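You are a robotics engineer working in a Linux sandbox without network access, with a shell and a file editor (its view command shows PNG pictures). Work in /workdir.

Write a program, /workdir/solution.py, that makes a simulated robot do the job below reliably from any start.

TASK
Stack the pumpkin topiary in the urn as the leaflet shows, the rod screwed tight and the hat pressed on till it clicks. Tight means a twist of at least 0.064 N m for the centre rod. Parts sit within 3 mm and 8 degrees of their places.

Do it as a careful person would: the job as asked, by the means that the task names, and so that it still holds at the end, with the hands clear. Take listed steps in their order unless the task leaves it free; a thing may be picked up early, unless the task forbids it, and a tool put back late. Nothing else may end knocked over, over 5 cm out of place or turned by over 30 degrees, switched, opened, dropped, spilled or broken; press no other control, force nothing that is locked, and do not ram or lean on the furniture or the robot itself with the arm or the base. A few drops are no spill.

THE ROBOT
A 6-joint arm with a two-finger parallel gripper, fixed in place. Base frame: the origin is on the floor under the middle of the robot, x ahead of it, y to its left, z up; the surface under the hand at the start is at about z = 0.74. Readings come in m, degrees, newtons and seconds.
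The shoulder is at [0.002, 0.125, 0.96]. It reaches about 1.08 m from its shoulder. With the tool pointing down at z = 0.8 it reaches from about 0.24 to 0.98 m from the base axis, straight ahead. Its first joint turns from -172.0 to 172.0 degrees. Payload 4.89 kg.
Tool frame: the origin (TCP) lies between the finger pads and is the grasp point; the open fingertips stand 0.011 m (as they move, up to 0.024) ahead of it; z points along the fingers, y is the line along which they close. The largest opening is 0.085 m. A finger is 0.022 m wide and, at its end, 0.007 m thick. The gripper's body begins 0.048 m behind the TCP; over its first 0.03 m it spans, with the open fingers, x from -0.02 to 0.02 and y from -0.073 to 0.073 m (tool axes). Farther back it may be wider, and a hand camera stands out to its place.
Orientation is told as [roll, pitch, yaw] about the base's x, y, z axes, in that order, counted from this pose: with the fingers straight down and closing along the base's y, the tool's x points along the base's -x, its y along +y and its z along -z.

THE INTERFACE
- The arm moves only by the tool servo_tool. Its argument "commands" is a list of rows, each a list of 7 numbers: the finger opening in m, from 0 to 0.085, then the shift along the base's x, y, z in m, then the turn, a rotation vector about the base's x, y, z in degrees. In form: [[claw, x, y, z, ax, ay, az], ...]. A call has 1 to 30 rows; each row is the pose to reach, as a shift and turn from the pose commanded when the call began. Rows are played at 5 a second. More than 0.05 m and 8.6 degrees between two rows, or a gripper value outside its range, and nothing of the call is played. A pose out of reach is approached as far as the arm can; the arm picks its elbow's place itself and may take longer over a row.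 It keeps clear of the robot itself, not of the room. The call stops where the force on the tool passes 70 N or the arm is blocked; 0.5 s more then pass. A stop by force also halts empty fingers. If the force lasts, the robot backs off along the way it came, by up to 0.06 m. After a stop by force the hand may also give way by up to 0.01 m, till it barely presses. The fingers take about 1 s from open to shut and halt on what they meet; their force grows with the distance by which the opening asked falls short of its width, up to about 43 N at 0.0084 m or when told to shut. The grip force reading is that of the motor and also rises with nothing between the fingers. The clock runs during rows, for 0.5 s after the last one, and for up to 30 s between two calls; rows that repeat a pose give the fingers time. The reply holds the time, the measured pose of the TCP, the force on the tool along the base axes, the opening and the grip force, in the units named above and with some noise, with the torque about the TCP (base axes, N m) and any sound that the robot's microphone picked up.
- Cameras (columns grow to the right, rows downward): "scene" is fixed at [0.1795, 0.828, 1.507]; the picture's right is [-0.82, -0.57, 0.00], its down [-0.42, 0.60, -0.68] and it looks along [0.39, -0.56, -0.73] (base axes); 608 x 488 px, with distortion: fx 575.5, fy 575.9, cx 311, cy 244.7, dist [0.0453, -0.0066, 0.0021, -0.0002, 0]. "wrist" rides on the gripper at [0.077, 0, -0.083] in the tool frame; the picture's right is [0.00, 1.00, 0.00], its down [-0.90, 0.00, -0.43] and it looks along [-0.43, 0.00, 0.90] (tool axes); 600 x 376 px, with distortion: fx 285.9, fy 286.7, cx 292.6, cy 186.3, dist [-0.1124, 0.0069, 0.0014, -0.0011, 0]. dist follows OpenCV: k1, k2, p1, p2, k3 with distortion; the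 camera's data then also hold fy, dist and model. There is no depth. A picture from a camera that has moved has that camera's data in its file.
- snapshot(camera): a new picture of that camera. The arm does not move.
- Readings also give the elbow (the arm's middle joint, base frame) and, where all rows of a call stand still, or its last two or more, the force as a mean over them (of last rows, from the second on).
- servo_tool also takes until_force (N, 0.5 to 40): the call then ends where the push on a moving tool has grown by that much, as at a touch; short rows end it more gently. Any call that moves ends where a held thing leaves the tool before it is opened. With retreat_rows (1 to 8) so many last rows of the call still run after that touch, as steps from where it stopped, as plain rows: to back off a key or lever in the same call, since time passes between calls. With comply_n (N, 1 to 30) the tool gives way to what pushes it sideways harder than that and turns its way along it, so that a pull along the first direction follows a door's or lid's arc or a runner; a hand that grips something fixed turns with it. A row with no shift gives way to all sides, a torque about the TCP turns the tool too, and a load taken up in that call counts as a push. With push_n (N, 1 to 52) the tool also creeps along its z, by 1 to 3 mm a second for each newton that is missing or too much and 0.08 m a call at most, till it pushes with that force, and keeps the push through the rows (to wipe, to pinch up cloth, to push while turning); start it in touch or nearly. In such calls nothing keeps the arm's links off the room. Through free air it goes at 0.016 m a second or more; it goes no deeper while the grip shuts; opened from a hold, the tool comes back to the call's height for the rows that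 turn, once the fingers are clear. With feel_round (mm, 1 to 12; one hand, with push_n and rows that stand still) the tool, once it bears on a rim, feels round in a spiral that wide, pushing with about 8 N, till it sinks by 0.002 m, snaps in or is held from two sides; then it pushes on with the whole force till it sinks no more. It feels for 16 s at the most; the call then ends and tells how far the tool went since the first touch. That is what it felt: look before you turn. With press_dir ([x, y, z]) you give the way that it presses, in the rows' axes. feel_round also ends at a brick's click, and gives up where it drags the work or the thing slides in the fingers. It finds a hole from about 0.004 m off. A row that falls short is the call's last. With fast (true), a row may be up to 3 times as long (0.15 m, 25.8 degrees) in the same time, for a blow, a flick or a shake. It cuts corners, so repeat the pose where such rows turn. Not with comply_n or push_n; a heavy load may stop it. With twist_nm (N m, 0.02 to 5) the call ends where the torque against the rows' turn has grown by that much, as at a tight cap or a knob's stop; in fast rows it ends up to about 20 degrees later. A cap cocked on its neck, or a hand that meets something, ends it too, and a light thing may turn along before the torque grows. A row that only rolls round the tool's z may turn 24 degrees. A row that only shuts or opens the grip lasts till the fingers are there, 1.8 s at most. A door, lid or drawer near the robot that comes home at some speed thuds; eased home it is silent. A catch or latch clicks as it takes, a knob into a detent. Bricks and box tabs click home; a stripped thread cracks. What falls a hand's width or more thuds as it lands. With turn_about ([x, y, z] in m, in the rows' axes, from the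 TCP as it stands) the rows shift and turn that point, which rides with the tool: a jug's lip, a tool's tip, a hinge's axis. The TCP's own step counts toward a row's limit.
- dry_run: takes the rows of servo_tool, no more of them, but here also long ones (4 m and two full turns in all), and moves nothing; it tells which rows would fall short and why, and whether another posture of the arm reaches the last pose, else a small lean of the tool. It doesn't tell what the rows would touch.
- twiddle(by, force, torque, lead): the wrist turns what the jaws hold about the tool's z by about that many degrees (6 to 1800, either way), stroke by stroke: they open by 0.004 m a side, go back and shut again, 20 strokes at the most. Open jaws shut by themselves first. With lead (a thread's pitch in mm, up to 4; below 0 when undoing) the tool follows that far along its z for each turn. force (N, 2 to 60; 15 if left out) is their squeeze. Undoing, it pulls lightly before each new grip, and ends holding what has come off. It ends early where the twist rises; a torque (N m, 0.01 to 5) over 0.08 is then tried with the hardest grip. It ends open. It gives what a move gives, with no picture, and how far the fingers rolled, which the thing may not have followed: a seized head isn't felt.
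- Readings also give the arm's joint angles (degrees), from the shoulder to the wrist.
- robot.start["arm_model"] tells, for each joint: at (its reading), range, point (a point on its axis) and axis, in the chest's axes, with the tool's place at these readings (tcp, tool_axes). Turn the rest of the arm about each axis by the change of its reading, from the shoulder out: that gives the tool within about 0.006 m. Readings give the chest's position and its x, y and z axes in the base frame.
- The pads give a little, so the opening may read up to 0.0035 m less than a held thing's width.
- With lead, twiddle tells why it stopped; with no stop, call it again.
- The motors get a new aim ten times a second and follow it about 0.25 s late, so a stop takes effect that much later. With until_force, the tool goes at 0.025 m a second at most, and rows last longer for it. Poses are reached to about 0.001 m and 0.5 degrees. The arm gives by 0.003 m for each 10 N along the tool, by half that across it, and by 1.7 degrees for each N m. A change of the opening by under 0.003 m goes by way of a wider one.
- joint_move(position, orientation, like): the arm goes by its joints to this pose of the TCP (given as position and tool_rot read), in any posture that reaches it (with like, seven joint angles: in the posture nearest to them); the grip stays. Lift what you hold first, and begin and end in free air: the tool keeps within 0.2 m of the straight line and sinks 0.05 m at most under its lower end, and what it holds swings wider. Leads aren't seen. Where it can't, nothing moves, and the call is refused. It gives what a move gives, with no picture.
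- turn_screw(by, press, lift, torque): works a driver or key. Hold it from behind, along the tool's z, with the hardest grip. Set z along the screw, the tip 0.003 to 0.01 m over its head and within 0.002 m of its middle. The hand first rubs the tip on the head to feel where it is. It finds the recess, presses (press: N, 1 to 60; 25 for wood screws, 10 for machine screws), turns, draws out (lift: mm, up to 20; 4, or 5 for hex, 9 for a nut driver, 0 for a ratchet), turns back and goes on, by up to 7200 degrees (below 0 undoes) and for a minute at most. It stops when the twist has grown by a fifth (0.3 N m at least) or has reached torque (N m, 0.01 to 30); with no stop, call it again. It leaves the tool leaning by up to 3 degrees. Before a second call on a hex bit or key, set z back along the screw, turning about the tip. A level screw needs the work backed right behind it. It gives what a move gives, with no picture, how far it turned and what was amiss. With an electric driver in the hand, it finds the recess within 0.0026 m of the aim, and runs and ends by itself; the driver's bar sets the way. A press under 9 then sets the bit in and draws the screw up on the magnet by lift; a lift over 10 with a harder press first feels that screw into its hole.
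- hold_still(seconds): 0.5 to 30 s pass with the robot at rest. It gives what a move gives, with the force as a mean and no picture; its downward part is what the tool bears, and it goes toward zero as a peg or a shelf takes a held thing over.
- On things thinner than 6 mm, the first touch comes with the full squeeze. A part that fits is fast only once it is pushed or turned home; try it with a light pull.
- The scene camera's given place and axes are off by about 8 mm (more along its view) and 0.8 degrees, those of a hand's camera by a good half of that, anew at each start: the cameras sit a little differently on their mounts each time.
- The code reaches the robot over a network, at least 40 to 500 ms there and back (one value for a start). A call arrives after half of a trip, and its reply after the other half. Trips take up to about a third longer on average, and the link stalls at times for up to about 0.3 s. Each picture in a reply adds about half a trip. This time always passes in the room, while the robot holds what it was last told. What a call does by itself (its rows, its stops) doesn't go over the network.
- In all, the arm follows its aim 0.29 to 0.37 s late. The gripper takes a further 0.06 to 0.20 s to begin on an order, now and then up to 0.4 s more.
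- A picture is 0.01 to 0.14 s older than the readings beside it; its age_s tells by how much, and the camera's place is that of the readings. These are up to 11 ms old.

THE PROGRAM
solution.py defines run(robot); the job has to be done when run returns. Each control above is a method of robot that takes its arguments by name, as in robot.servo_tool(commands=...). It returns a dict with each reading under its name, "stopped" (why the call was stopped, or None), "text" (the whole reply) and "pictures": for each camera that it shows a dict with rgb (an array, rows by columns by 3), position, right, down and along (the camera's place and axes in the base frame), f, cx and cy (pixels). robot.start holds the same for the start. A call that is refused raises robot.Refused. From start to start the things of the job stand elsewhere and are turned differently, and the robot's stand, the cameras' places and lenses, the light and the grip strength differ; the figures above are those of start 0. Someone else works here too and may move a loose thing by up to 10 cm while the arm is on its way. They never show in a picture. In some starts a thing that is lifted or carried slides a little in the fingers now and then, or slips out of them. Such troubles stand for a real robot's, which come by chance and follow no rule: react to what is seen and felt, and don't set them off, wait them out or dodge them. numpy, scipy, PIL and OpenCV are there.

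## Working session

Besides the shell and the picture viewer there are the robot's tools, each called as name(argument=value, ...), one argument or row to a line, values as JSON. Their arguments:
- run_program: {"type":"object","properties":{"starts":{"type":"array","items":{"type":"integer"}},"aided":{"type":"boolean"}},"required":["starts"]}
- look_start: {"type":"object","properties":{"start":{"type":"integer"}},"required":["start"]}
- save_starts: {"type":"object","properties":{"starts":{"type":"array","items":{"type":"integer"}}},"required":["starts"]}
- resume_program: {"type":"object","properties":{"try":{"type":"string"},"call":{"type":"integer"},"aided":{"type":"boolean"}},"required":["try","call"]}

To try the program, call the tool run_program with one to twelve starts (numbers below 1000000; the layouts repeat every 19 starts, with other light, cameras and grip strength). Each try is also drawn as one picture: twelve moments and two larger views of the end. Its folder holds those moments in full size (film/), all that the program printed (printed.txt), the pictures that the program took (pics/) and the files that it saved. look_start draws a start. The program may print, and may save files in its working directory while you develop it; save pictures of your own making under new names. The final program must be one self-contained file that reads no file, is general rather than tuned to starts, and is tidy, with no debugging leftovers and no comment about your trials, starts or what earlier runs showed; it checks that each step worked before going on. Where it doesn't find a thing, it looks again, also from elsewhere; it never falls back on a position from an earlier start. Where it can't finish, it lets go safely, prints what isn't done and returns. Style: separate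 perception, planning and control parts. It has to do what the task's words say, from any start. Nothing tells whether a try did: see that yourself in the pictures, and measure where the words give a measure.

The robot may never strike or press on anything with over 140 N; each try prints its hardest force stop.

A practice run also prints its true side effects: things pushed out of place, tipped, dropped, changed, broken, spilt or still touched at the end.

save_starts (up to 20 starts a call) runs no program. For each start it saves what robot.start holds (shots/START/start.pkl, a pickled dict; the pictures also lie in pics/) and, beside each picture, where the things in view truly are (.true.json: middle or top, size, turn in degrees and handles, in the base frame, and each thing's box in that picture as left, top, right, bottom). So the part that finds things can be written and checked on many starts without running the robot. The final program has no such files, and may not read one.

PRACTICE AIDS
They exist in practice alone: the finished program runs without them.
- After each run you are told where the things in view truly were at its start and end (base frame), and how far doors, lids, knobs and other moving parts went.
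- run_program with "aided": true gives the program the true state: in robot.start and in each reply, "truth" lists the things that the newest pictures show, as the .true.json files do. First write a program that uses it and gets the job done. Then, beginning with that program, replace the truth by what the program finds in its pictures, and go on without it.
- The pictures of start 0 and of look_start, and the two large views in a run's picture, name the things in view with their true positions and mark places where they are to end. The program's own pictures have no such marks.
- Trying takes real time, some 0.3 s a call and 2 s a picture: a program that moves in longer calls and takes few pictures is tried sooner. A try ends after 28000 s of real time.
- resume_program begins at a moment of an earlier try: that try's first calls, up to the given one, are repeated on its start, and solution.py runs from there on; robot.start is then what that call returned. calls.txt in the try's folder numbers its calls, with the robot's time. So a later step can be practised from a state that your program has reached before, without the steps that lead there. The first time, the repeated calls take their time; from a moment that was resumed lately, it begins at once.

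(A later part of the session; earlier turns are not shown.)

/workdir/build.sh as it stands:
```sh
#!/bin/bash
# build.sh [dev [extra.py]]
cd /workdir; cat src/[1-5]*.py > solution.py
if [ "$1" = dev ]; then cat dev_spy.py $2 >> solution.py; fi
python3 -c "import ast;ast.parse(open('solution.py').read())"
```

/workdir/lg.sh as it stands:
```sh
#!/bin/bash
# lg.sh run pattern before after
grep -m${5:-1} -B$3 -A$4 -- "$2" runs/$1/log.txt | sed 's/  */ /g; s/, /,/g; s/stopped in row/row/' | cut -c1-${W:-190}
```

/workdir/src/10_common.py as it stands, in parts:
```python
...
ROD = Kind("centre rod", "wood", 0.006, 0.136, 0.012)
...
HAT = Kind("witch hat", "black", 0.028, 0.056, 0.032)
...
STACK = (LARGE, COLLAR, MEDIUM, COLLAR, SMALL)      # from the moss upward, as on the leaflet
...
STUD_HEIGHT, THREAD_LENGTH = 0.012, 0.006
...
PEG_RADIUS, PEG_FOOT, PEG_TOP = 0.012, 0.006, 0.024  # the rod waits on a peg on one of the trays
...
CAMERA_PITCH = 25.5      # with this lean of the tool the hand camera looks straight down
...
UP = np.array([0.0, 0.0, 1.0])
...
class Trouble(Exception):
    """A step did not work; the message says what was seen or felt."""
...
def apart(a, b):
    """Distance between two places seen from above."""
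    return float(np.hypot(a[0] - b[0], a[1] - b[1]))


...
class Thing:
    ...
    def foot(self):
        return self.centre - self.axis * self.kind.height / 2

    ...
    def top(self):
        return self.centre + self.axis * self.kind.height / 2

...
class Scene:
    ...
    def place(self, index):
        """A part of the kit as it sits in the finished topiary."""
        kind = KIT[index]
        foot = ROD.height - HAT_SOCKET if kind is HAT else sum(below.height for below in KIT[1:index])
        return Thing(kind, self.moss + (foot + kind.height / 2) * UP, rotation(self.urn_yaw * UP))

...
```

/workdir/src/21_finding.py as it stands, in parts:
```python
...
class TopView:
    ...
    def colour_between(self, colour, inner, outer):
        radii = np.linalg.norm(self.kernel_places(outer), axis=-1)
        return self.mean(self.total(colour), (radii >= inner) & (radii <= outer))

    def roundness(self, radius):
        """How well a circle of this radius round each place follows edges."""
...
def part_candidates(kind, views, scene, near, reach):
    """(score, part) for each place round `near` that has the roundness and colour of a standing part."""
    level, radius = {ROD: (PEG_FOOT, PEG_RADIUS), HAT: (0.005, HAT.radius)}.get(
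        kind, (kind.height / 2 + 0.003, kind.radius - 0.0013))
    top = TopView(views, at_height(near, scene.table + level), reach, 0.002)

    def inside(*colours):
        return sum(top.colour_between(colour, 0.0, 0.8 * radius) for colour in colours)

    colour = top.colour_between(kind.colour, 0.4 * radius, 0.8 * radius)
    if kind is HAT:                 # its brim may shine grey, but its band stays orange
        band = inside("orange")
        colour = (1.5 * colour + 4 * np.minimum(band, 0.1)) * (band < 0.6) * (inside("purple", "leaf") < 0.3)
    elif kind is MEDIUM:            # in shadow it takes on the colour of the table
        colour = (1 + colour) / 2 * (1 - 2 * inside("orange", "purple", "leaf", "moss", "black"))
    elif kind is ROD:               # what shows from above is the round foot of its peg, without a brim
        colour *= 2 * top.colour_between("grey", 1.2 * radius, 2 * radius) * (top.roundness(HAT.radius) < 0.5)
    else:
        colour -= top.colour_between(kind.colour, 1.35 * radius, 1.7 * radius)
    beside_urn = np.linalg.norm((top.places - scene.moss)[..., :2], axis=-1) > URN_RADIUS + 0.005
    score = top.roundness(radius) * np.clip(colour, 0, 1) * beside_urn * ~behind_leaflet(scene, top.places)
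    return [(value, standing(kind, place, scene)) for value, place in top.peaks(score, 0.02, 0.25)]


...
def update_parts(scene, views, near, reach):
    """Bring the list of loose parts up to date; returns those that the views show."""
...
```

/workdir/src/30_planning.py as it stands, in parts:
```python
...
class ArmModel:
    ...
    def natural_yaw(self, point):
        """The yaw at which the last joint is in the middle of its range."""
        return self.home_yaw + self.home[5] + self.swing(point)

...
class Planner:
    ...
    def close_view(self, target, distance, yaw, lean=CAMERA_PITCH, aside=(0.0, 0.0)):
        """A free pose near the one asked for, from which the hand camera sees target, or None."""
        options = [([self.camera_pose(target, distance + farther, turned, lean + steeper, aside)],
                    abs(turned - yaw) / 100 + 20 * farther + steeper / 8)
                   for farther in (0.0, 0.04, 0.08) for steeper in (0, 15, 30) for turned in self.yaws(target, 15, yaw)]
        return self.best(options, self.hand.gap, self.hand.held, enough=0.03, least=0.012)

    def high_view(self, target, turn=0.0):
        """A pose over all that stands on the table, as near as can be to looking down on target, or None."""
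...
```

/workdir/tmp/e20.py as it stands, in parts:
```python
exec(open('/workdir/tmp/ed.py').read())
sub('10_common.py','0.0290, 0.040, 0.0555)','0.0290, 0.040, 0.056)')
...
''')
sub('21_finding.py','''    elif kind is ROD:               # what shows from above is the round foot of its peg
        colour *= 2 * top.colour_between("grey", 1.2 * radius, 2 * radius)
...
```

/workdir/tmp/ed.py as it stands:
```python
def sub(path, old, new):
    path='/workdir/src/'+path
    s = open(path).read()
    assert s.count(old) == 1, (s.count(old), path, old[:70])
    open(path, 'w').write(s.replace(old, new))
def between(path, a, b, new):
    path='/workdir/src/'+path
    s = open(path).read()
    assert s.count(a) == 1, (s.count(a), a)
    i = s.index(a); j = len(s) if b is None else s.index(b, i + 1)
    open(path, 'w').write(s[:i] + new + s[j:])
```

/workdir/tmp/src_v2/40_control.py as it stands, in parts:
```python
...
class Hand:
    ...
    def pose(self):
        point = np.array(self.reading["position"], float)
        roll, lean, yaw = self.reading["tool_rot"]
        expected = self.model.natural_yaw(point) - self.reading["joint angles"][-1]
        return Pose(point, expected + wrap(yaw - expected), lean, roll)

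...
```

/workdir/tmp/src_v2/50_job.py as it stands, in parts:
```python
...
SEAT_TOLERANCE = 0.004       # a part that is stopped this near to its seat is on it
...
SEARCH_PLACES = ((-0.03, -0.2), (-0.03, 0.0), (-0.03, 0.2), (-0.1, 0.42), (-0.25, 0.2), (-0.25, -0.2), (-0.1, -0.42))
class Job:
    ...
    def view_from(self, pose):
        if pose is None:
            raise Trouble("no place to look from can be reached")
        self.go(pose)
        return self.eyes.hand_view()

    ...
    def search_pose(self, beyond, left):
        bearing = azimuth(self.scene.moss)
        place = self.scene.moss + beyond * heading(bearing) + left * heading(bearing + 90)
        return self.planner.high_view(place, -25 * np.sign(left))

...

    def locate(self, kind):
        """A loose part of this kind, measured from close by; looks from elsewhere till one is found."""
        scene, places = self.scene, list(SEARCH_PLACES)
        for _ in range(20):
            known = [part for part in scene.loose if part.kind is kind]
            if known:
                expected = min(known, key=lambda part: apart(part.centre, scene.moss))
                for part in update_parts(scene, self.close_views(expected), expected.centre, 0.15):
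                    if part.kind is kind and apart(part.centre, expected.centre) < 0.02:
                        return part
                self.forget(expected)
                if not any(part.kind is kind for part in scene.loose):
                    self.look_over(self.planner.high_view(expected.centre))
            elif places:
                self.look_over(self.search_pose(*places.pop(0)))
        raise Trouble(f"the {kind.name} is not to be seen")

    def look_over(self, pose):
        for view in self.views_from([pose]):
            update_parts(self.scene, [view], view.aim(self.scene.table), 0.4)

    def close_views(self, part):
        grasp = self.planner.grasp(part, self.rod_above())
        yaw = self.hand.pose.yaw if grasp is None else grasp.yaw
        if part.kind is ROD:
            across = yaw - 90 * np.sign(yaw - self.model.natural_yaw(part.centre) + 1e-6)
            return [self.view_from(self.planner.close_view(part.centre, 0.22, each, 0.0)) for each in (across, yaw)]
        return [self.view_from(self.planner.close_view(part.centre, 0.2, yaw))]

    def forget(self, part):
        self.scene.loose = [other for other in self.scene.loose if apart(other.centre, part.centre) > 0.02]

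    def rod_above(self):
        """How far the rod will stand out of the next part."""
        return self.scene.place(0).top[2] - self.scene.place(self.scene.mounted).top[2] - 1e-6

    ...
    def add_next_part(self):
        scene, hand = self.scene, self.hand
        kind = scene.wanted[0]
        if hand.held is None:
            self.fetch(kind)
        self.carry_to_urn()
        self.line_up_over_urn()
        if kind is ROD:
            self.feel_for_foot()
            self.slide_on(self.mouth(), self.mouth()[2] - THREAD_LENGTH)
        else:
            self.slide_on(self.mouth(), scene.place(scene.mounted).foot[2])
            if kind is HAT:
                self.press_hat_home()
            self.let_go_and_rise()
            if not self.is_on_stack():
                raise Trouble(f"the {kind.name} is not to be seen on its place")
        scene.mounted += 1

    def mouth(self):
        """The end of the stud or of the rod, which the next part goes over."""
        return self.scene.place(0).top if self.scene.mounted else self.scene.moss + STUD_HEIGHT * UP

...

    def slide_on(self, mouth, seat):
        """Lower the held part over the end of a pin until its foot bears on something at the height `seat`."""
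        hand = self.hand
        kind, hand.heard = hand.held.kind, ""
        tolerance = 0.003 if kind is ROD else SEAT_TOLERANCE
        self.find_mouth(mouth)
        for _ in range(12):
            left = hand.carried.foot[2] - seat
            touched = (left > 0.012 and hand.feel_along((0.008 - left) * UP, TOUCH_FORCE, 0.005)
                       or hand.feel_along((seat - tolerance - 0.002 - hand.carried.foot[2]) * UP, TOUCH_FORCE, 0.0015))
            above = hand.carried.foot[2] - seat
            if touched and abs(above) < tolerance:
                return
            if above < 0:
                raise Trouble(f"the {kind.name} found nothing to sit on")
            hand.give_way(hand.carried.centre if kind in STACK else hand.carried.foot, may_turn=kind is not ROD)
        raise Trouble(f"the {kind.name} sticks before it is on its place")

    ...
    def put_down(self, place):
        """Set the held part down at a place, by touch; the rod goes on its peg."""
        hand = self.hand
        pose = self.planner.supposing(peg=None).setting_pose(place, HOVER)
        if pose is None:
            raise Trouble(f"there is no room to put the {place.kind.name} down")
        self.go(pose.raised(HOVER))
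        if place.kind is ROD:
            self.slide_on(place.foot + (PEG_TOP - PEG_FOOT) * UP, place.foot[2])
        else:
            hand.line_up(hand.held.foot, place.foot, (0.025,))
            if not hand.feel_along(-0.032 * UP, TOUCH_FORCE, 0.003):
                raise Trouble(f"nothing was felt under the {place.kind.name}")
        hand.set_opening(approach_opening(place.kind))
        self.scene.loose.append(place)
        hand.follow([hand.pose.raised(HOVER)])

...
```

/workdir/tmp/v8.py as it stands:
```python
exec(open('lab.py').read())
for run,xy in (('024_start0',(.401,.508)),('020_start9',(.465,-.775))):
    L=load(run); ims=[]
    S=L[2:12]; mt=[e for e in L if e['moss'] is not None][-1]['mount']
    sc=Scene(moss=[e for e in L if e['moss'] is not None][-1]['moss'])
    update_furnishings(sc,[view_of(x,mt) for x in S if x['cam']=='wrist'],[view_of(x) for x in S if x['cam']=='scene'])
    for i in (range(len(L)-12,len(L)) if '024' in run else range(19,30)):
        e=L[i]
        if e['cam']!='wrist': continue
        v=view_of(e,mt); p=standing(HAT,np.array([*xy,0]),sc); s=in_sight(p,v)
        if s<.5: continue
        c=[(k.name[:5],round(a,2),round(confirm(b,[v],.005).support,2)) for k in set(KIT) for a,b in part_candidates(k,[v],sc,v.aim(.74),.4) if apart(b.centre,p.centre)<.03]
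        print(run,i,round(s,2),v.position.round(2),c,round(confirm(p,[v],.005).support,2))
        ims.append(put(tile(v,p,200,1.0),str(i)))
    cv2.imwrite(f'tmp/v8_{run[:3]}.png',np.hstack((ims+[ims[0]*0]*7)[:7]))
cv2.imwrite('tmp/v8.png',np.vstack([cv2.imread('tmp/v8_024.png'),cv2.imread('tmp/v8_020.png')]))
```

```bash
cd /workdir; cat > tmp/e21.py <<'EOF'
exec(open('/workdir/tmp/ed.py').read())
sub('21_finding.py','''        colour *= 2 * top.colour_between("grey", 1.2 * radius, 2 * radius) * (top.roundness(HAT.radius) < 0.5)
''','''        brimless = ndimage.maximum_filter(top.roundness(HAT.radius), 9) < 0.6
        colour *= 2 * top.colour_between("grey", 1.2 * radius, 2 * radius) * brimless
''')
between('50_job.py','    def locate(self, kind):','    def look_over',
'''    def locate(self, kind):
        """A loose part of this kind, measured from close by; looks from elsewhere till one is found."""
        scene, places, misses = self.scene, list(SEARCH_PLACES), 0
        for _ in range(20):
            known = [part for part in scene.loose if part.kind is kind]
            if known:
                expected = min(known, key=lambda part: apart(part.centre, scene.moss))
                views = self.close_views(expected, 60 * (misses // 2))
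                for part in update_parts(scene, views, expected.centre, 0.15):
                    if part.kind is kind and apart(part.centre, expected.centre) < 0.02:
                        return part
                misses += 1
                self.forget(expected)
                if not any(part.kind is kind for part in scene.loose):
                    self.look_over(self.planner.high_view(expected.centre))
            elif places:
                self.look_over(self.search_pose(*places.pop(0)))
        raise Trouble(f"the {kind.name} is not to be seen")

''')
between('50_job.py','    def close_views(self, part):','    def forget',
'''    def close_views(self, part, turn):
        """Views from the side that the part will be taken from, or `turn` farther round it.
        Tall parts are seen at a slant, the thin rod from two sides."""
        grasp = self.planner.grasp(part, self.rod_above())
        yaws = [turn + (self.hand.pose.yaw if grasp is None else grasp.yaw)]
        if part.kind is ROD:
            yaws.insert(0, yaws[0] - 90 * np.sign(yaws[0] - self.model.natural_yaw(part.centre) + 1e-6))
        distance, lean = (0.2, CAMERA_PITCH) if part.kind in STACK else (0.22, 0.0)
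        return [self.view_from(self.planner.close_view(part.centre, distance, yaw, lean)) for yaw in yaws]

''')
sub('50_job.py','''    def slide_on(self, mouth, seat):
        """Lower the held part over the end of a pin until its foot bears on something at the height `seat`."""
        hand = self.hand
        kind, hand.heard = hand.held.kind, ""
        tolerance = 0.003 if kind is ROD else SEAT_TOLERANCE
''','''    def slide_on(self, mouth, seat, tolerance):
        """Lower the held part over the end of a pin until its foot bears on something near the height `seat`."""
        hand = self.hand
        kind, hand.heard = hand.held.kind, ""
''')
sub('50_job.py','self.slide_on(self.mouth(), self.mouth()[2] - THREAD_LENGTH)','self.slide_on(self.mouth(), self.mouth()[2] - THREAD_LENGTH, THREAD_LENGTH / 2)')
sub('50_job.py','self.slide_on(self.mouth(), scene.place(scene.mounted).foot[2])','self.slide_on(self.mouth(), scene.place(scene.mounted).foot[2], SEAT_TOLERANCE)')
sub('50_job.py','self.slide_on(place.foot + (PEG_TOP - PEG_FOOT) * UP, place.foot[2])','self.slide_on(place.foot + (PEG_TOP - PEG_FOOT) * UP, place.foot[2], 2 * SEAT_TOLERANCE)')
EOF
python3 tmp/e21.py; python3 tmp/v8.py | tail -22 | cut -c1-150; cat tmp/t5.py | head -50
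```

```text
024_start0 73 1.0 [0.4  0.51 0.96] [('white', 0.5, 0.26)] 0.78
024_start0 74 1.0 [0.33 0.46 1.17] [('witch', 0.74, 0.89)] 0.89
024_start0 75 1.0 [0.4  0.51 0.96] [('white', 0.48, 0.3)] 0.78
024_start0 76 1.0 [0.33 0.46 1.17] [('witch', 0.72, 0.85)] 0.85
024_start0 77 1.0 [0.4  0.51 0.96] [('white', 0.5, 0.29)] 0.78
024_start0 78 1.0 [0.33 0.46 1.17] [('witch', 0.75, 0.86)] 0.86
024_start0 79 1.0 [0.4  0.51 0.96] [('white', 0.48, 0.27)] 0.78
024_start0 80 1.0 [0.33 0.46 1.17] [('witch', 0.73, 0.88)] 0.88
024_start0 81 1.0 [0.4  0.51 0.96] [('white', 0.48, 0.29)] 0.77
024_start0 82 1.0 [0.33 0.46 1.17] [('witch', 0.72, 0.83)] 0.82
024_start0 83 1.0 [0.4  0.51 0.96] [('white', 0.51, 0.33)] 0.78
024_start0 84 1.0 [0.33 0.46 1.17] [('witch', 0.78, 0.83)] 0.85
020_start9 20 1.0 [ 0.35 -0.51  1.17] [('witch', 0.86, 0.92)] 0.92
020_start9 21 1.0 [ 0.46 -0.78  0.97] [('witch', 0.56, 0.79), ('white', 0.37, 0.35)] 0.8
020_start9 22 1.0 [ 0.46 -0.62  1.17] [('witch', 0.94, 0.85)] 0.87
020_start9 23 1.0 [ 0.46 -0.78  0.97] [('witch', 0.53, 0.77), ('white', 0.37, 0.3)] 0.75
020_start9 24 1.0 [ 0.46 -0.62  1.17] [('witch', 0.94, 0.85)] 0.85
020_start9 25 1.0 [ 0.46 -0.78  0.97] [('witch', 0.54, 0.77), ('white', 0.36, 0.32)] 0.78
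020_start9 26 1.0 [ 0.46 -0.62  1.17] [('witch', 0.93, 0.87)] 0.86
020_start9 27 1.0 [ 0.47 -0.78  0.97] [('witch', 0.52, 0.78), ('white', 0.38, 0.3)] 0.76
020_start9 28 1.0 [ 0.46 -0.62  1.17] [('witch', 0.95, 0.86)] 0.83
020_start9 29 1.0 [ 0.46 -0.78  0.97] [('witch', 0.54, 0.78), ('white', 0.37, 0.29)] 0.78
exec(open('lab.py').read())
for run in RUNS[int(sys.argv[1])::2]:
    L=load(run); T=[t for e in L[:11] for t in e['truth']]; t0=time.time(); u=[t for t in T if 'urn' in t['name']][0]
    S=view_of(L[0]); V=[view_of(e) for e in L if e['tag']=='survey' and e['cam']=='wrist']
    sc=Scene(); m=find_moss([S],S.aim(.81)); m=find_moss(V,m.centre,.15); sc.moss=calibrate(V,m.centre,.001).thing.centre
    C=[view_of(e,V[0].mount) for e in L if e['tag']=='calib']
    r=calibrate(V+C,sc.moss,.003); sc.moss=r.thing.centre; sc.table=sc.moss[2]-.07; mt=V[0].mount
    out=f"{run[9:]} moss {((sc.moss-at_height(u['centre'],.81))*1e3).round(1)} s{r.support:.2f} dmount {((mt-MOUNTS[run][:6])*[1e3,1e3,1e3,1,1,1]).round(2)} yaw {wrap(measure_urn_yaw(sc,C)-u['yaw'],90):.1f}"
    update_furnishings(sc,V+C,S); seen=update_parts(sc,V+C,sc.moss,.45)
    out+=' parts '+' '.join('%s%.1f'%(p.kind.name[0],min(apart(p.centre,t['centre']) for t in T if kind_of(t) is p.kind)*1e3) for p in seen)+' t%.0f\n   '%(time.time()-t0)
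    MOUNTS[run][:6]=mt; k=0
    for e in L:
        if e['cam']=='wrist' and (e['tag'].startswith('placed') or e['tag'] in('tight',)):
            v=view_of(e,mt); c=measure_moss(v,sc.moss)
            if c is not None: sc.moss=c
            pl=sc.place(k); r=measure_mounted(pl,v); k+=1
            out+=' | %s %s dz%.1f s%.2f'%(pl.kind.name[0],'-' if c is None else '%.1f'%(apart(c,u['centre'])*1e3),(r.thing.centre-pl.centre)[2]*1e3,r.support)
    print(out,flush=True)
    pickle.dump(MOUNTS[run],open(f'tmp/m_{run}.pkl','wb'))
```

```bash
cd /workdir; ./build.sh dev
```

```text
(no output)
```

run_program(
  starts=[5,9,0,2,39,40,41,42,43,44,45,46],
  aided=true,
)

```text
start 5: the program ran to its end; ended at 544 s after 275 calls; force stops 0; side effects: none; picture: runs/025_start5/film.png
truly, at the start (base frame, m): granite urn middle [0.352, -0.608, 0.781], turned -178.0 degrees; large bored pumpkin middle [0.326, -0.435, 0.76], turned 129.0 degrees; leaf collar middle [0.55, -0.764, 0.744], turned -179.0 degrees; medium bored pumpkin middle [0.209, -0.583, 0.761], turned -23.0 degrees; leaf collar middle [0.437, -0.505, 0.744], turned -102.0 degrees; small bored pumpkin middle [0.165, -0.704, 0.759], turned 30.0 degrees; centre rod middle [0.53, -0.672, 0.814], turned 175.0 degrees; witch hat middle [0.415, -0.756, 0.768], turned 124.0 degrees
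truly, at the end (base frame, m): granite urn middle [0.352, -0.607, 0.781], turned -178.0 degrees; large bored pumpkin middle [0.352, -0.608, 0.83], turned 140.0 degrees; leaf collar middle [0.353, -0.607, 0.898], turned -175.0 degrees; medium bored pumpkin middle [0.352, -0.607, 0.876], turned -40.0 degrees; leaf collar middle [0.353, -0.607, 0.854], turned -85.0 degrees; small bored pumpkin middle [0.352, -0.606, 0.918], turned 5.0 degrees; witch hat middle [0.352, -0.607, 0.962], turned 124.0 degrees
Done: the rod is tight, all parts are stacked on it, and the hat has clicked.

start 9: the program ran to its end; ended at 589 s after 306 calls; force stops 0; side effects: none; picture: runs/025_start9/film.png
truly, at the start (base frame, m): granite urn middle [0.38, -0.617, 0.781], turned 176.0 degrees; large bored pumpkin middle [0.286, -0.45, 0.76], turned -131.0 degrees; leaf collar middle [0.381, -0.466, 0.744], turned -87.0 degrees; medium bored pumpkin middle [0.326, -0.763, 0.757], turned 69.0 degrees; leaf collar middle [0.567, -0.632, 0.748], turned -109.0 degrees; small bored pumpkin middle [0.149, -0.501, 0.755], turned 169.0 degrees; centre rod middle [0.521, -0.68, 0.814], turned 179.0 degrees; witch hat middle [0.467, -0.775, 0.768], turned 110.0 degrees
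truly, at the end (base frame, m): granite urn middle [0.38, -0.617, 0.781], turned 176.0 degrees; large bored pumpkin middle [0.379, -0.617, 0.83], turned 174.0 degrees; leaf collar middle [0.38, -0.617, 0.898], turned -96.0 degrees; medium bored pumpkin middle [0.38, -0.617, 0.876], turned 84.0 degrees; leaf collar middle [0.38, -0.617, 0.854], turned -96.0 degrees; small bored pumpkin middle [0.38, -0.617, 0.918], turned 173.0 degrees; witch hat middle [0.38, -0.617, 0.962], turned 110.0 degrees
Trying again: the leaf collar slipped out of the fingers.
Done: the rod is tight, all parts are stacked on it, and the hat has clicked.

start 0: the program ran to its end; ended at 584 s after 280 calls; force stops 0; side effects: none; picture: runs/025_start0/film.png
truly, at the start (base frame, m): granite urn middle [0.598, 0.268, 0.781], turned 44.0 degrees; large bored pumpkin middle [0.387, 0.292, 0.76], turned 104.0 degrees; leaf collar middle [0.535, 0.598, 0.744], turned -42.0 degrees; medium bored pumpkin middle [0.559, 0.11, 0.761], turned -59.0 degrees; leaf collar middle [0.616, 0.473, 0.748], turned 74.0 degrees; small bored pumpkin middle [0.661, 0.119, 0.759], turned 178.0 degrees; centre rod middle [0.635, 0.415, 0.814], turned -90.0 degrees; witch hat middle [0.401, 0.508, 0.768], turned 54.0 degrees; trimming tray middle [0.58, 0.45, 0.752], turned -90.0 degrees
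truly, at the end (base frame, m): granite urn middle [0.598, 0.268, 0.781], turned 44.0 degrees; large bored pumpkin middle [0.599, 0.268, 0.83], turned 88.0 degrees; leaf collar middle [0.598, 0.268, 0.898], turned -44.0 degrees; medium bored pumpkin middle [0.599, 0.268, 0.876], turned -43.0 degrees; leaf collar middle [0.598, 0.269, 0.854], turned 91.0 degrees; small bored pumpkin middle [0.598, 0.268, 0.918], turned -179.0 degrees; witch hat middle [0.598, 0.268, 0.962], turned 54.0 degrees; pumpkin tray middle [0.593, 0.073, 0.746], turned -93.0 degrees
Done: the rod is tight, all parts are stacked on it, and the hat has clicked.

start 2: the program ran to its end; ended at 526 s after 794 calls; force stops 0; side effects: none; picture: runs/025_start2/film.png
truly, at the start (base frame, m): granite urn middle [0.221, -0.591, 0.781], turned 179.0 degrees; large bored pumpkin middle [0.01, -0.422, 0.76], turned -150.0 degrees; leaf collar middle [0.508, -0.541, 0.744], turned -100.0 degrees; medium bored pumpkin middle [0.154, -0.755, 0.757], turned 117.0 degrees; leaf collar middle [0.268, -0.736, 0.744], turned 67.0 degrees; small bored pumpkin middle [-0.121, -0.51, 0.755], turned 46.0 degrees; centre rod middle [0.365, -0.685, 0.814], turned -180.0 degrees; witch hat middle [0.397, -0.609, 0.772], turned 33.0 degrees; trimming tray middle [0.4, -0.63, 0.752], turned -180.0 degrees
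truly, at the end (base frame, m): granite urn middle [0.221, -0.591, 0.781], turned 179.0 degrees; large bored pumpkin middle [0.221, -0.591, 0.83], turned -138.0 degrees; leaf collar middle [0.221, -0.591, 0.898], turned -93.0 degrees; medium bored pumpkin middle [0.221, -0.591, 0.876], turned 132.0 degrees; leaf collar middle [0.22, -0.591, 0.854], turned 87.0 degrees; small bored pumpkin middle [0.221, -0.59, 0.918], turned 42.0 degrees; witch hat middle [0.221, -0.591, 0.962], turned 32.0 degrees; trimming tray middle [0.4, -0.63, 0.752], turned -180.0 degrees
Trying again: the orange pumpkin is no longer where it was.
Done: the rod is tight, all parts are stacked on it, and the hat has clicked.

start 39: the program ran to its end; ended at 239 s after 217 calls; force stops 0; side effects: none; picture: runs/025_start39/film.png
truly, at the start (base frame, m): granite urn middle [0.249, -0.553, 0.781], turned -60.0 degrees; large bored pumpkin middle [0.122, -0.604, 0.764], turned -82.0 degrees; leaf collar middle [0.315, -0.724, 0.744], turned 64.0 degrees; medium bored pumpkin middle [-0.076, -0.597, 0.757], turned -6.0 degrees; leaf collar middle [0.434, -0.661, 0.748], turned 47.0 degrees; small bored pumpkin middle [0.132, -0.722, 0.759], turned 113.0 degrees; centre rod middle [0.415, -0.735, 0.814], turned -180.0 degrees; witch hat middle [0.222, -0.786, 0.768], turned -56.0 degrees
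truly, at the end (base frame, m): granite urn middle [0.279, -0.477, 0.781], turned -56.0 degrees; large bored pumpkin middle [0.122, -0.604, 0.764], turned -82.0 degrees; leaf collar middle [0.315, -0.724, 0.744], turned 64.0 degrees; medium bored pumpkin middle [-0.076, -0.597, 0.757], turned -6.0 degrees; leaf collar middle [0.434, -0.661, 0.748], turned 47.0 degrees; small bored pumpkin middle [0.132, -0.722, 0.759], turned 113.0 degrees; centre rod middle [0.415, -0.735, 0.814], turned -180.0 degrees; witch hat middle [0.222, -0.786, 0.768], turned -56.0 degrees; trimming tray middle [0.45, -0.68, 0.752], turned -180.0 degrees; pumpkin tray middle [0.07, -0.68, 0.746], turned -180.0 degrees
Trying again: the views of the urn do not agree.
Trying again: the views of the urn do not agree.
Trying again: the views of the urn do not agree.
Trying again: the views of the urn do not agree.
Trying again: the views of the urn do not agree.
Trying again: the views of the urn do not agree.
Stopped: no success in 6 attempts. Not done: the centre rod is not on its place; the orange pumpkin is not on its place; the leaf collar is not on its place; the white pumpkin is not on its place; the leaf collar is not on its place; the purple pumpkin is not on its place; the witch hat is not on its place; the rod is not screwed tight.

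start 40: the program ran to its end; ended at 555 s after 701 calls; force stops 0; side effects: none; picture: runs/025_start40/film.png
truly, at the start (base frame, m): granite urn middle [0.221, -0.591, 0.781], turned 179.0 degrees; large bored pumpkin middle [0.01, -0.422, 0.76], turned -150.0 degrees; leaf collar middle [0.508, -0.541, 0.744], turned -100.0 degrees; medium bored pumpkin middle [0.154, -0.755, 0.757], turned 117.0 degrees; leaf collar middle [0.268, -0.736, 0.744], turned 67.0 degrees; small bored pumpkin middle [-0.121, -0.51, 0.755], turned 46.0 degrees; centre rod middle [0.365, -0.685, 0.814], turned -180.0 degrees; witch hat middle [0.397, -0.609, 0.772], turned 33.0 degrees; pumpkin tray middle [0.009, -0.637, 0.746], turned 178.0 degrees
truly, at the end (base frame, m): granite urn middle [0.221, -0.591, 0.781], turned 179.0 degrees; large bored pumpkin middle [0.22, -0.591, 0.83], turned -137.0 degrees; leaf collar middle [0.221, -0.59, 0.898], turned 179.0 degrees; medium bored pumpkin middle [0.221, -0.591, 0.876], turned 133.0 degrees; leaf collar middle [0.22, -0.591, 0.854], turned 88.0 degrees; small bored pumpkin middle [0.22, -0.592, 0.918], turned 43.0 degrees; witch hat middle [0.221, -0.591, 0.962], turned 32.0 degrees; trimming tray middle [0.4, -0.63, 0.752], turned -180.0 degrees
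Trying again: the leaf collar slipped out of the fingers.
Done: the rod is tight, all parts are stacked on it, and the hat has clicked.

start 41: the program crashed; ended at 19 s after 137 calls; force stops 0; side effects: none; picture: runs/025_start41/film.png
truly, at the start (base frame, m): granite urn middle [0.308, -0.552, 0.781], turned -119.0 degrees; large bored pumpkin middle [0.125, -0.824, 0.76], turned -125.0 degrees; leaf collar middle [0.328, -0.812, 0.744], turned 176.0 degrees; medium bored pumpkin middle [0.108, -0.435, 0.757], turned -63.0 degrees; leaf collar middle [0.285, -0.667, 0.744], turned 91.0 degrees; small bored pumpkin middle [0.25, -0.809, 0.755], turned 68.0 degrees; centre rod middle [0.456, -0.729, 0.814], turned 173.0 degrees; witch hat middle [0.477, -0.63, 0.772], turned -151.0 degrees; purple t-shirt middle [-0.105, -0.832, 0.776], its own corners (two of the hem, then the upper outer ends) [[-0.025, -0.832, 0.742], [-0.098, -0.843, 0.742], [-0.152, -0.74, 0.741], [-0.05, -0.915, 0.741]], the middle of its top edge [-0.187, -0.819, 0.745], 19% lying open; pumpkin tray middle [0.12, -0.68, 0.746], turned 180.0 degrees
truly, at the end (base frame, m): granite urn middle [0.308, -0.552, 0.781], turned -119.0 degrees; large bored pumpkin middle [0.125, -0.824, 0.76], turned -125.0 degrees; leaf collar middle [0.328, -0.812, 0.744], turned 176.0 degrees; medium bored pumpkin middle [0.108, -0.435, 0.757], turned -63.0 degrees; leaf collar middle [0.285, -0.667, 0.744], turned 91.0 degrees; small bored pumpkin middle [0.25, -0.809, 0.755], turned 68.0 degrees; centre rod middle [0.456, -0.729, 0.814], turned 173.0 degrees; witch hat middle [0.477, -0.63, 0.772], turned -151.0 degrees; purple t-shirt middle [-0.105, -0.832, 0.776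], its own corners (two of the hem, then the upper outer ends) [[-0.025, -0.832, 0.742], [-0.098, -0.843, 0.742], [-0.152, -0.74, 0.741], [-0.05, -0.915, 0.741]], the middle of its top edge [-0.187, -0.819, 0.745], 19% lying open; pumpkin tray middle [0.12, -0.68, 0.746], turned 180.0 degrees
Traceback (most recent call last):
  File "solution.py", line 1813, in run
    try: _run(SPY)
         ~~~~^^^^^
  File "solution.py", line 1749, in run
    job.build()
    ~~~~~~~~~^^
  File "solution.py", line 1402, in build
    self.persist(self.survey)
    ~~~~~~~~~~~~^^^^^^^^^^^^^
  File "solution.py", line 1413, in persist
    return step()
  File "solution.py", line 1457, in survey
    moss = find_moss(views, scene.moss, 0.15)
  File "solution.py", line 636, in find_moss
    score = top.colour_between("moss", 0.031, 0.043) - top.colour_between("moss", 0.054, 0.066)
            ~~~~~~~~~~~~~~~~~~^^^^^^^^^^^^^^^^^^^^^^
  File "solution.py", line 605, in colour_between
    return self.mean(self.total(colour), (radii >= inner) & (radii <= outer))
           ~~~~~~~~~^^^^^^^^^^^^^^^^^^^^^^^^^^^^^^^^^^^^^^^^^^^^^^^^^^^^^^^^^
  File "solution.py", line 601, in mean
    return smear(total, kernel) / np.maximum(smear(self.seen, kernel), 0.7)
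           ~~~~~^^^^^^^^^^^^^^^
  File "solution.py", line 630, in smear
    return cv2.filter2D(image.astype(np.float32), -1, kernel.astype(np.float32), borderType=cv2.BORDER_CONSTANT)
           ~~~~~~~~~~~~^^^^^^^^^^^^^^^^^^^^^^^^^^^^^^^^^^^^^^^^^^^^^^^^^^^^^^^^^^^^^^^^^^^^^^^^^^^^^^^^^^^^^^^^^
cv2.error: OpenCV(4.12.0) :-1: error: (-5:Bad argument) in function 'filter2D'
> Overload resolution failed:
>  - src is not a numpy array, neither a scalar
>  - Expected Ptr<cv::UMat> for argument 'src'

start 42: the program ran to its end; ended at 535 s after 287 calls; force stops 0; side effects: none; picture: runs/025_start42/film.png
truly, at the start (base frame, m): granite urn middle [0.807, 0.121, 0.781], turned -171.0 degrees; large bored pumpkin middle [1.05, 0.027, 0.76], turned 169.0 degrees; leaf collar middle [0.642, 0.01, 0.744], turned 40.0 degrees; medium bored pumpkin middle [0.979, -0.034, 0.761], turned -6.0 degrees; leaf collar middle [0.7, -0.045, 0.744], turned 20.0 degrees; small bored pumpkin middle [0.808, -0.135, 0.755], turned -67.0 degrees; centre rod middle [0.721, 0.247, 0.814], turned -45.0 degrees; witch hat middle [0.602, 0.249, 0.772], turned 57.0 degrees; trimming tray middle [0.658, 0.233, 0.752], turned -45.0 degrees
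truly, at the end (base frame, m): granite urn middle [0.807, 0.121, 0.781], turned -171.0 degrees; large bored pumpkin middle [0.808, 0.121, 0.83], turned -172.0 degrees; leaf collar middle [0.808, 0.121, 0.898], turned 53.0 degrees; medium bored pumpkin middle [0.807, 0.12, 0.876], turned 8.0 degrees; leaf collar middle [0.808, 0.12, 0.854], turned 7.0 degrees; small bored pumpkin middle [0.808, 0.12, 0.918], turned -83.0 degrees; witch hat middle [0.807, 0.121, 0.962], turned 57.0 degrees; trimming tray middle [0.658, 0.233, 0.752], turned -45.0 degrees
Done: the rod is tight, all parts are stacked on it, and the hat has clicked.

start 43: the program ran to its end; ended at 547 s after 279 calls; force stops 0; side effects: none; picture: runs/025_start43/film.png
truly, at the start (base frame, m): granite urn middle [0.352, -0.608, 0.781], turned -178.0 degrees; large bored pumpkin middle [0.326, -0.435, 0.76], turned 129.0 degrees; leaf collar middle [0.55, -0.764, 0.744], turned -179.0 degrees; medium bored pumpkin middle [0.209, -0.583, 0.761], turned -23.0 degrees; leaf collar middle [0.437, -0.505, 0.744], turned -102.0 degrees; small bored pumpkin middle [0.165, -0.704, 0.759], turned 30.0 degrees; centre rod middle [0.53, -0.672, 0.814], turned 175.0 degrees; witch hat middle [0.415, -0.756, 0.768], turned 124.0 degrees; pumpkin tray middle [0.16, -0.626, 0.746], turned -164.0 degrees; purple t-shirt middle [-0.055, -0.782, 0.776], its own corners (two of the hem, then the upper outer ends) [[0.025, -0.782, 0.742], [-0.048, -0.793, 0.742], [-0.102, -0.69, 0.741], [0.0, -0.865, 0.741]], the middle of its top edge [-0.137, -0.769, 0.745], 19% lying open
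truly, at the end (base frame, m): granite urn middle [0.352, -0.607, 0.781], turned -178.0 degrees; large bored pumpkin middle [0.352, -0.608, 0.83], turned 136.0 degrees; leaf collar middle [0.352, -0.608, 0.898], turned -180.0 degrees; medium bored pumpkin middle [0.352, -0.608, 0.876], turned -44.0 degrees; leaf collar middle [0.352, -0.608, 0.854], turned -89.0 degrees; small bored pumpkin middle [0.351, -0.608, 0.918], turned 1.0 degrees; witch hat middle [0.352, -0.607, 0.962], turned 124.0 degrees
Done: the rod is tight, all parts are stacked on it, and the hat has clicked.

start 44: the program ran to its end; ended at 529 s after 292 calls; force stops 0; side effects: none; picture: runs/025_start44/film.png
truly, at the start (base frame, m): granite urn middle [0.66, 0.241, 0.781], turned 87.0 degrees; large bored pumpkin middle [0.77, -0.005, 0.76], turned -89.0 degrees; leaf collar middle [0.55, 0.24, 0.744], turned 120.0 degrees; medium bored pumpkin middle [0.76, 0.133, 0.757], turned 23.0 degrees; leaf collar middle [0.544, 0.516, 0.744], turned 93.0 degrees; small bored pumpkin middle [0.549, 0.164, 0.755], turned 42.0 degrees; centre rod middle [0.69, 0.374, 0.814], turned -89.0 degrees; witch hat middle [0.692, 0.448, 0.772], turned -18.0 degrees
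truly, at the end (base frame, m): granite urn middle [0.66, 0.241, 0.781], turned 87.0 degrees; large bored pumpkin middle [0.659, 0.241, 0.83], turned -96.0 degrees; leaf collar middle [0.66, 0.242, 0.854], turned 130.0 degrees; medium bored pumpkin middle [0.66, 0.242, 0.876], turned 40.0 degrees; leaf collar middle [0.66, 0.241, 0.898], turned 85.0 degrees; small bored pumpkin middle [0.659, 0.241, 0.918], turned 41.0 degrees; witch hat middle [0.66, 0.241, 0.962], turned -18.0 degrees; pumpkin tray middle [0.63, 0.02, 0.746], turned -90.0 degrees
Done: the rod is tight, all parts are stacked on it, and the hat has clicked.

start 45: the program ran to its end; ended at 529 s after 275 calls; force stops 0; side effects: none; picture: runs/025_start45/film.png
truly, at the start (base frame, m): granite urn middle [0.687, 0.415, 0.781], turned -169.0 degrees; large bored pumpkin middle [0.679, 0.228, 0.765], turned -13.0 degrees; leaf collar middle [0.545, 0.482, 0.744], turned 18.0 degrees; medium bored pumpkin middle [0.402, 0.379, 0.757], turned 157.0 degrees; leaf collar middle [0.472, 0.754, 0.744], turned 79.0 degrees; small bored pumpkin middle [0.517, 0.327, 0.755], turned 51.0 degrees; centre rod middle [0.635, 0.565, 0.814], turned -90.0 degrees; witch hat middle [0.635, 0.632, 0.772], turned 132.0 degrees; trimming tray middle [0.58, 0.6, 0.752], turned -90.0 degrees; pumpkin tray middle [0.597, 0.205, 0.746], turned -100.0 degrees
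truly, at the end (base frame, m): granite urn middle [0.687, 0.415, 0.781], turned -169.0 degrees; large bored pumpkin middle [0.687, 0.415, 0.83], turned 9.0 degrees; leaf collar middle [0.687, 0.415, 0.854], turned 54.0 degrees; medium bored pumpkin middle [0.687, 0.415, 0.876], turned 144.0 degrees; leaf collar middle [0.687, 0.415, 0.898], turned 99.0 degrees; small bored pumpkin middle [0.686, 0.415, 0.918], turned 54.0 degrees; witch hat middle [0.687, 0.415, 0.962], turned 132.0 degrees; pumpkin tray middle [0.596, 0.205, 0.746], turned -99.0 degrees
Done: the rod is tight, all parts are stacked on it, and the hat has clicked.

start 46: the program ran to its end; ended at 541 s after 291 calls; force stops 0; side effects: none; picture: runs/025_start46/film.png
truly, at the start (base frame, m): granite urn middle [0.568, 0.349, 0.781], turned -18.0 degrees; large bored pumpkin middle [0.7, 0.298, 0.76], turned 73.0 degrees; leaf collar middle [0.453, 0.36, 0.744], turned 88.0 degrees; medium bored pumpkin middle [0.63, 0.151, 0.761], turned -71.0 degrees; leaf collar middle [0.4, 0.496, 0.744], turned -109.0 degrees; small bored pumpkin middle [0.401, 0.177, 0.755], turned -14.0 degrees; centre rod middle [0.635, 0.515, 0.814], turned -90.0 degrees; witch hat middle [0.697, 0.392, 0.768], turned -145.0 degrees
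truly, at the end (base frame, m): granite urn middle [0.568, 0.349, 0.781], turned -18.0 degrees; large bored pumpkin middle [0.567, 0.349, 0.83], turned 70.0 degrees; leaf collar middle [0.568, 0.35, 0.898], turned 70.0 degrees; medium bored pumpkin middle [0.569, 0.349, 0.876], turned -65.0 degrees; leaf collar middle [0.568, 0.35, 0.854], turned -110.0 degrees; small bored pumpkin middle [0.568, 0.35, 0.918], turned -21.0 degrees; witch hat middle [0.568, 0.349, 0.962], turned -145.0 degrees; pumpkin tray middle [0.58, 0.17, 0.746], turned -90.0 degrees
Trying again: the orange pumpkin is no longer where it was.
Done: the rod is tight, all parts are stacked on it, and the hat has clicked.
```

```bash
cd /workdir; cat runs/025_start41/log.txt | cut -c1-200 | head -12; echo; sed 's/  */ /g; s/, /,/g' runs/025_start39/log.txt | grep -v '^ \.' | cut -c1-210 | head -64
```

```text
  # 1 PIC 2 scene survey
  # 137 PIC 3 scene survey
Traceback (most recent call last):
  File "solution.py", line 1813, in run
    try: _run(SPY)
         ~~~~^^^^^
  File "solution.py", line 1749, in run
    job.build()
    ~~~~~~~~~^^
  File "solution.py", line 1402, in build
    self.persist(self.survey)
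    ~~~~~~~~~~~~^^^^^^^^^^^^^

 # 1 PIC 2 scene survey
 # 5 PIC 3 wrist survey
 # 9 PIC 4 wrist survey
 # 13 PIC 5 wrist survey
 # 14 PIC 6 scene survey
M calibrate moss in the urn [ 0.247 -0.5604 0.8101] tilt 0.0 sup 0.99 vis 0.81 moved [0. 0. 0.] err [-2. -7.4 29.1] truetilt 0 yawerr 15.0
M furn (array([ 0.212,-0.868,0.74 ]),-88) [(array([ 0.448,-0.686]),0),(array([ 0.069,-0.687]),0)] True
M update_parts [('witch ',[0.221,-0.794]),('purple',[0.131,-0.73]),('leaf c',[0.313,-0.733]),('leaf c',[0.432,-0.669]),('orange',[0.121,-0.612]),('centre',[0.414,-0.744]),('white ',[-0.078,-0.605])] known 7
 # 18 PIC 7 wrist survey
 # 22 PIC 8 wrist survey
 # 26 PIC 9 wrist survey
 # 31 PIC 10 wrist survey
 # 35 PIC 11 wrist survey
M calibrate moss in the urn [ 0.2447 -0.5582 0.8127] tilt 0.0 sup 0.51 vis 0.92 moved [0. 0. 0.] err [-34.3 -81.2 31.7] truetilt 0 yawerr 11.0
PRINT Trying again: the views of the urn do not agree.
 # 37 PIC 12 scene survey
 # 41 PIC 13 wrist survey
 # 45 PIC 14 wrist survey
 # 49 PIC 15 wrist survey
 # 50 PIC 16 scene survey
M calibrate moss in the urn [ 0.2779 -0.4878 0.81 ] tilt 0.0 sup 0.99 vis 0.80 moved [0. 0. 0.] err [ -1.1 -10.8 29. ] truetilt 0 yawerr 11.0
M furn (array([ 0.229,-0.872,0.74 ]),-88) [(array([ 0.448,-0.689]),0),(array([ 0.069,-0.692]),0)] True
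M update_parts [('witch ',[0.221,-0.798]),('purple',[0.131,-0.734]),('leaf c',[0.433,-0.673]),('orange',[0.121,-0.615]),('white ',[-0.078,-0.608]),('leaf c',[0.314,-0.736])] known 7
 # 54 PIC 17 wrist survey
 # 58 PIC 18 wrist survey
 # 62 PIC 19 wrist survey
 # 67 PIC 20 wrist survey
 # 71 PIC 21 wrist survey
M calibrate moss in the urn [ 0.2791 -0.4791 0.8143] tilt 0.0 sup 0.71 vis 0.92 moved [0. 0. 0.] err [ 0.1 -2.1 33.3] truetilt 0 yawerr 11.0
PRINT Trying again: the views of the urn do not agree.
 # 73 PIC 22 scene survey
 # 77 PIC 23 wrist survey
 # 81 PIC 24 wrist survey
 # 85 PIC 25 wrist survey
 # 86 PIC 26 scene survey
M calibrate moss in the urn [ 0.2784 -0.4889 0.81 ] tilt 0.0 sup 0.98 vis 0.81 moved [0. 0. 0.] err [ -0.6 -11.9 29. ] truetilt 0 yawerr 11.0
M furn (array([ 0.224,-0.865,0.74 ]),-85) [(array([ 0.449,-0.69 ]),0),(array([ 0.07 ,-0.693]),0)] True
M update_parts [('witch ',[0.222,-0.799]),('leaf c',[0.433,-0.675]),('purple',[0.132,-0.735]),('orange',[0.122,-0.616]),('white ',[-0.077,-0.609]),('leaf c',[0.315,-0.738])] known 7
 # 90 PIC 27 wrist survey
 # 94 PIC 28 wrist survey
 # 98 PIC 29 wrist survey
 # 103 PIC 30 wrist survey
 # 107 PIC 31 wrist survey
M calibrate moss in the urn [ 0.279 -0.479 0.8148] tilt 0.0 sup 0.73 vis 0.92 moved [0. 0. 0.] err [ 0. -2. 33.8] truetilt 0 yawerr 11.0
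PRINT Trying again: the views of the urn do not agree.
 # 109 PIC 32 scene survey
 # 113 PIC 33 wrist survey
 # 117 PIC 34 wrist survey
 # 121 PIC 35 wrist survey
 # 122 PIC 36 scene survey
M calibrate moss in the urn [ 0.2799 -0.4904 0.81 ] tilt 0.0 sup 0.98 vis 0.82 moved [0. 0. 0.] err [ 0.9 -13.4 29. ] truetilt 0 yawerr 11.0
M furn (array([ 0.224,-0.874,0.74 ]),-88) [(array([ 0.45 ,-0.692]),0),(array([ 0.072,-0.694]),0)] True
M update_parts [('witch ',[0.223,-0.8]),('purple',[0.133,-0.736]),('leaf c',[0.435,-0.675]),('orange',[0.123,-0.618]),('white ',[-0.075,-0.61]),('leaf c',[0.316,-0.738])] known 7
 # 126 PIC 37 wrist survey
 # 130 PIC 38 wrist survey
 # 134 PIC 39 wrist survey
 # 139 PIC 40 wrist survey
 # 143 PIC 41 wrist survey
M calibrate moss in the urn [ 0.2792 -0.4884 0.8059] tilt 0.0 sup 0.54 vis 0.94 moved [0. 0. 0.] err [ 0.2 -11.4 24.9] truetilt 0 yawerr 11.0
PRINT Trying again: the views of the urn do not agree.
 # 145 PIC 42 scene survey
 # 149 PIC 43 wrist survey
 # 153 PIC 44 wrist survey
 # 157 PIC 45 wrist survey
```

```bash
cd /workdir; W=220 ./lg.sh 025_start9 "slipped" 16 8; echo; W=220 ./lg.sh 025_start40 "slipped" 16 8
```

```text
 . 119 slide_on.feel_along 353.1 [0.3764,-0.6205,0.8391] [-0.7,27.2,-141.3] F [0.0,-1.0,-0.5] T [0.01,-0.03,0.0] g 0.0565 20.9 foot 0.8098 row 8: TOUCH 
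 . 120 let_go_and_rise.set_opening 355.0 [0.3764,-0.6204,0.8391] [-0.7,27.2,-141.3] F [0.03,0.01,-0.16] T [0.0,0.0,-0.02] g 0.0727 0.1 
 . 121 let_go_and_rise 357.4 [0.3758,-0.6196,1.0189] [-0.7,27.2,-141.3] F [0.0,0.6,0.6] T [0.02,0.03,-0.01] g 0.0727 0.0 
 # 122 PIC 22 wrist is_on_stack
M shows_on_stack True
 . 126 locate.close_views 361.6 [0.352,-0.4815,0.8374] [0.0,25.5,-154.2] F [-0.6,-0.1,-0.4] T [0.0,-0.01,-0.05] g 0.0851 0.0 dry3 
 # 127 PIC 23 wrist locate.close_views
M update_parts [('leaf c',[0.381,-0.466])] known 5
 . 130 fetch.pick 364.3 [0.3769,-0.4687,0.8166] [-0.1,26.8,-154.7] F [-0.4,0.2,0.4] T [0.01,0.0,0.0] g 0.0591 0.1 dry2 
 # 131 PIC 24 wrist fetch.pick
M confirm leaf collar [ 0.381 -0.4667 0.7443] tilt 0.0 sup 0.92 vis 1.00 moved [-0.1 -0.3 0. ] err [ 0. -0.7 0.3] truetilt 0 yawerr -0.2
 . 132 pick.feel_along 367.4 [0.379,-0.4675,0.7751] [-0.1,26.9,-154.7] F [0.0,-1.2,-0.7] T [-0.01,-0.03,0.02] g 0.0591 0.0 
 . 133 pick.feel_along 369.2 [0.3777,-0.4687,0.7654] [-0.1,26.8,-154.7] F [0.4,1.0,-0.4] T [0.01,0.0,0.02] g 0.0591 0.1 
 . 134 take.set_opening 371.3 [0.378,-0.4677,0.7656] [-0.1,26.8,-154.7] F [-0.13,0.11,-0.04] T [0.0,-0.05,0.01] g 0.0432 21.2 
 . 135 fetch.pick 372.8 [0.3767,-0.4674,0.824] [-0.1,26.8,-154.7] F [-0.1,0.5,-0.9] T [0.05,-0.04,0.02] g 0.0432 20.5 foot 0.7982 
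 . 139 carry_to_urn 376.0 [0.294,-0.5992,0.9402] [-0.1,27.1,-161.3] F [-1.0,0.4,-0.6] T [0.0,-0.06,0.01] g 0.0 16.7 foot 0.9144 dry3 row 8: the held thing left the tool 
PRINT Trying again: the leaf collar slipped out of the fingers.
 . 140 get_clear.set_opening 377.9 [0.2959,-0.5974,0.9398] [0.1,27.0,-160.8] F [-0.06,-0.07,-0.28] T [0.01,0.05,0.02] g 0.0118 0.2 
 . 144 locate.close_views 382.5 [0.5416,-0.6109,0.8404] [-0.1,25.6,137.8] F [0.5,-0.5,0.8] T [-0.02,-0.01,0.0] g 0.0855 0.1 dry3 
 # 145 PIC 25 wrist locate.close_views
M update_parts [('witch ',[0.467,-0.776]),('leaf c',[0.567,-0.633])] known 4
 . 148 fetch.pick 385.4 [0.5641,-0.6307,0.8191] [0.0,27.0,138.3] F [-0.2,0.2,0.8] T [0.02,0.0,-0.01] g 0.0591 0.1 dry2 
 # 149 PIC 26 wrist fetch.pick
M confirm leaf collar [ 0.5669 -0.6331 0.7483] tilt 0.0 sup 0.93 vis 1.00 moved [-0.2 -0.1 0. ] err [-0.1 -1.1 0.3] truetilt 0 yawerr -0.3
 . 150 pick.feel_along 388.4 [0.5644,-0.6299,0.7802] [0.0,27.0,138.3] F [0.4,1.0,0.6] T [0.0,-0.02,0.0] g 0.0591 0.1 

 . 198 slide_on.feel_along 407.4 [0.2245,-0.5926,0.8874] [0.1,26.7,-13.5] F [-0.1,-0.1,0.6] T [-0.03,0.03,0.0] g 0.048 26.9 foot 0.8587 row 8: TOUCH 
 . 199 let_go_and_rise.set_opening 409.1 [0.2245,-0.5926,0.8874] [0.1,26.7,-13.5] F [0.17,-0.02,-0.13] T [0.03,0.0,0.0] g 0.0645 0.1 
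 . 200 let_go_and_rise 410.9 [0.2256,-0.5921,1.0247] [0.1,26.7,-13.5] F [-0.8,0.1,-0.7] T [0.01,0.0,0.04] g 0.0645 0.2 
 # 201 PIC 32 wrist is_on_stack
M shows_on_stack True
 . 205 locate.close_views 414.5 [0.5398,-0.5351,0.8345] [0.4,25.6,13.0] F [1.2,0.7,0.1] T [0.03,-0.01,0.01] g 0.0848 0.1 dry3 
 # 206 PIC 33 wrist locate.close_views
M update_parts [('witch ',[0.397,-0.609]),('leaf c',[0.508,-0.541])] known 3
 . 209 fetch.pick 416.1 [0.5117,-0.54,0.8163] [-0.4,26.8,12.6] F [0.4,-0.2,-0.3] T [0.01,-0.01,-0.03] g 0.0602 0.1 dry2 
 # 210 PIC 34 wrist fetch.pick
M confirm leaf collar [ 0.508 -0.541 0.7442] tilt 0.0 sup 0.93 vis 1.00 moved [-0.3 0.2 0. ] err [-0. 0. 0.2] truetilt 0 yawerr 0.2
 . 211 pick.feel_along 418.8 [0.51,-0.5391,0.7731] [-0.4,26.9,12.6] F [0.5,0.7,-0.9] T [-0.02,0.02,-0.01] g 0.0602 0.0 
 . 212 pick.feel_along 420.1 [0.5121,-0.5402,0.7665] [-0.4,26.8,12.6] F [-0.1,0.4,-0.3] T [0.03,-0.02,0.04] g 0.0602 0.1 
 . 213 take.set_opening 422.3 [0.5119,-0.5404,0.7664] [-0.4,26.8,12.6] F [-0.07,0.02,0.07] T [-0.02,0.0,0.03] g 0.043 26.5 
 . 214 fetch.pick 423.6 [0.5127,-0.5417,0.8267] [-0.3,27.1,12.7] F [-0.6,-0.3,0.0] T [0.03,0.03,0.0] g 0.043 25.9 foot 0.8000 
 . 218 carry_to_urn 425.3 [0.4429,-0.5439,0.8883] [-0.4,26.9,15.5] F [-0.8,0.2,-0.5] T [-0.03,0.0,0.03] g 0.0016 1.7 foot 0.8616 dry3 row 5: the held thing left the tool 
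PRINT Trying again: the leaf collar slipped out of the fingers.
 . 219 get_clear.set_opening 427.1 [0.4464,-0.5436,0.8879] [-0.7,26.8,15.4] F [0.2,0.16,0.04] T [0.0,0.0,-0.02] g 0.0139 0.0 
 . 222 locate.look_over 431.1 [0.0168,-0.6057,1.0735] [0.3,14.9,-82.0] F [-0.1,0.2,0.4] T [0.02,0.02,0.0] g 0.0853 0.0 dry2 
 # 223 PIC 35 wrist locate.look_over
M update_parts [('purple',[-0.122,-0.51]),('witch ',[0.397,-0.609])] known 2
 . 226 locate.look_over 433.9 [0.2104,-0.5381,1.0724] [-0.2,14.9,-89.0] F [0.3,-0.2,0.2] T [0.01,0.03,0.0] g 0.0853 0.0 dry2 
 # 227 PIC 36 wrist locate.look_over
M update_parts [('purple',[-0.122,-0.511]),('witch ',[0.397,-0.609]),('leaf c',[0.453,-0.613])] known 3
 . 231 locate.close_views 438.2 [0.4876,-0.6125,0.8365] [0.1,25.9,-2.2] F [0.3,0.2,0.6] T [-0.04,0.0,-0.01] g 0.0853 0.0 dry3 
```

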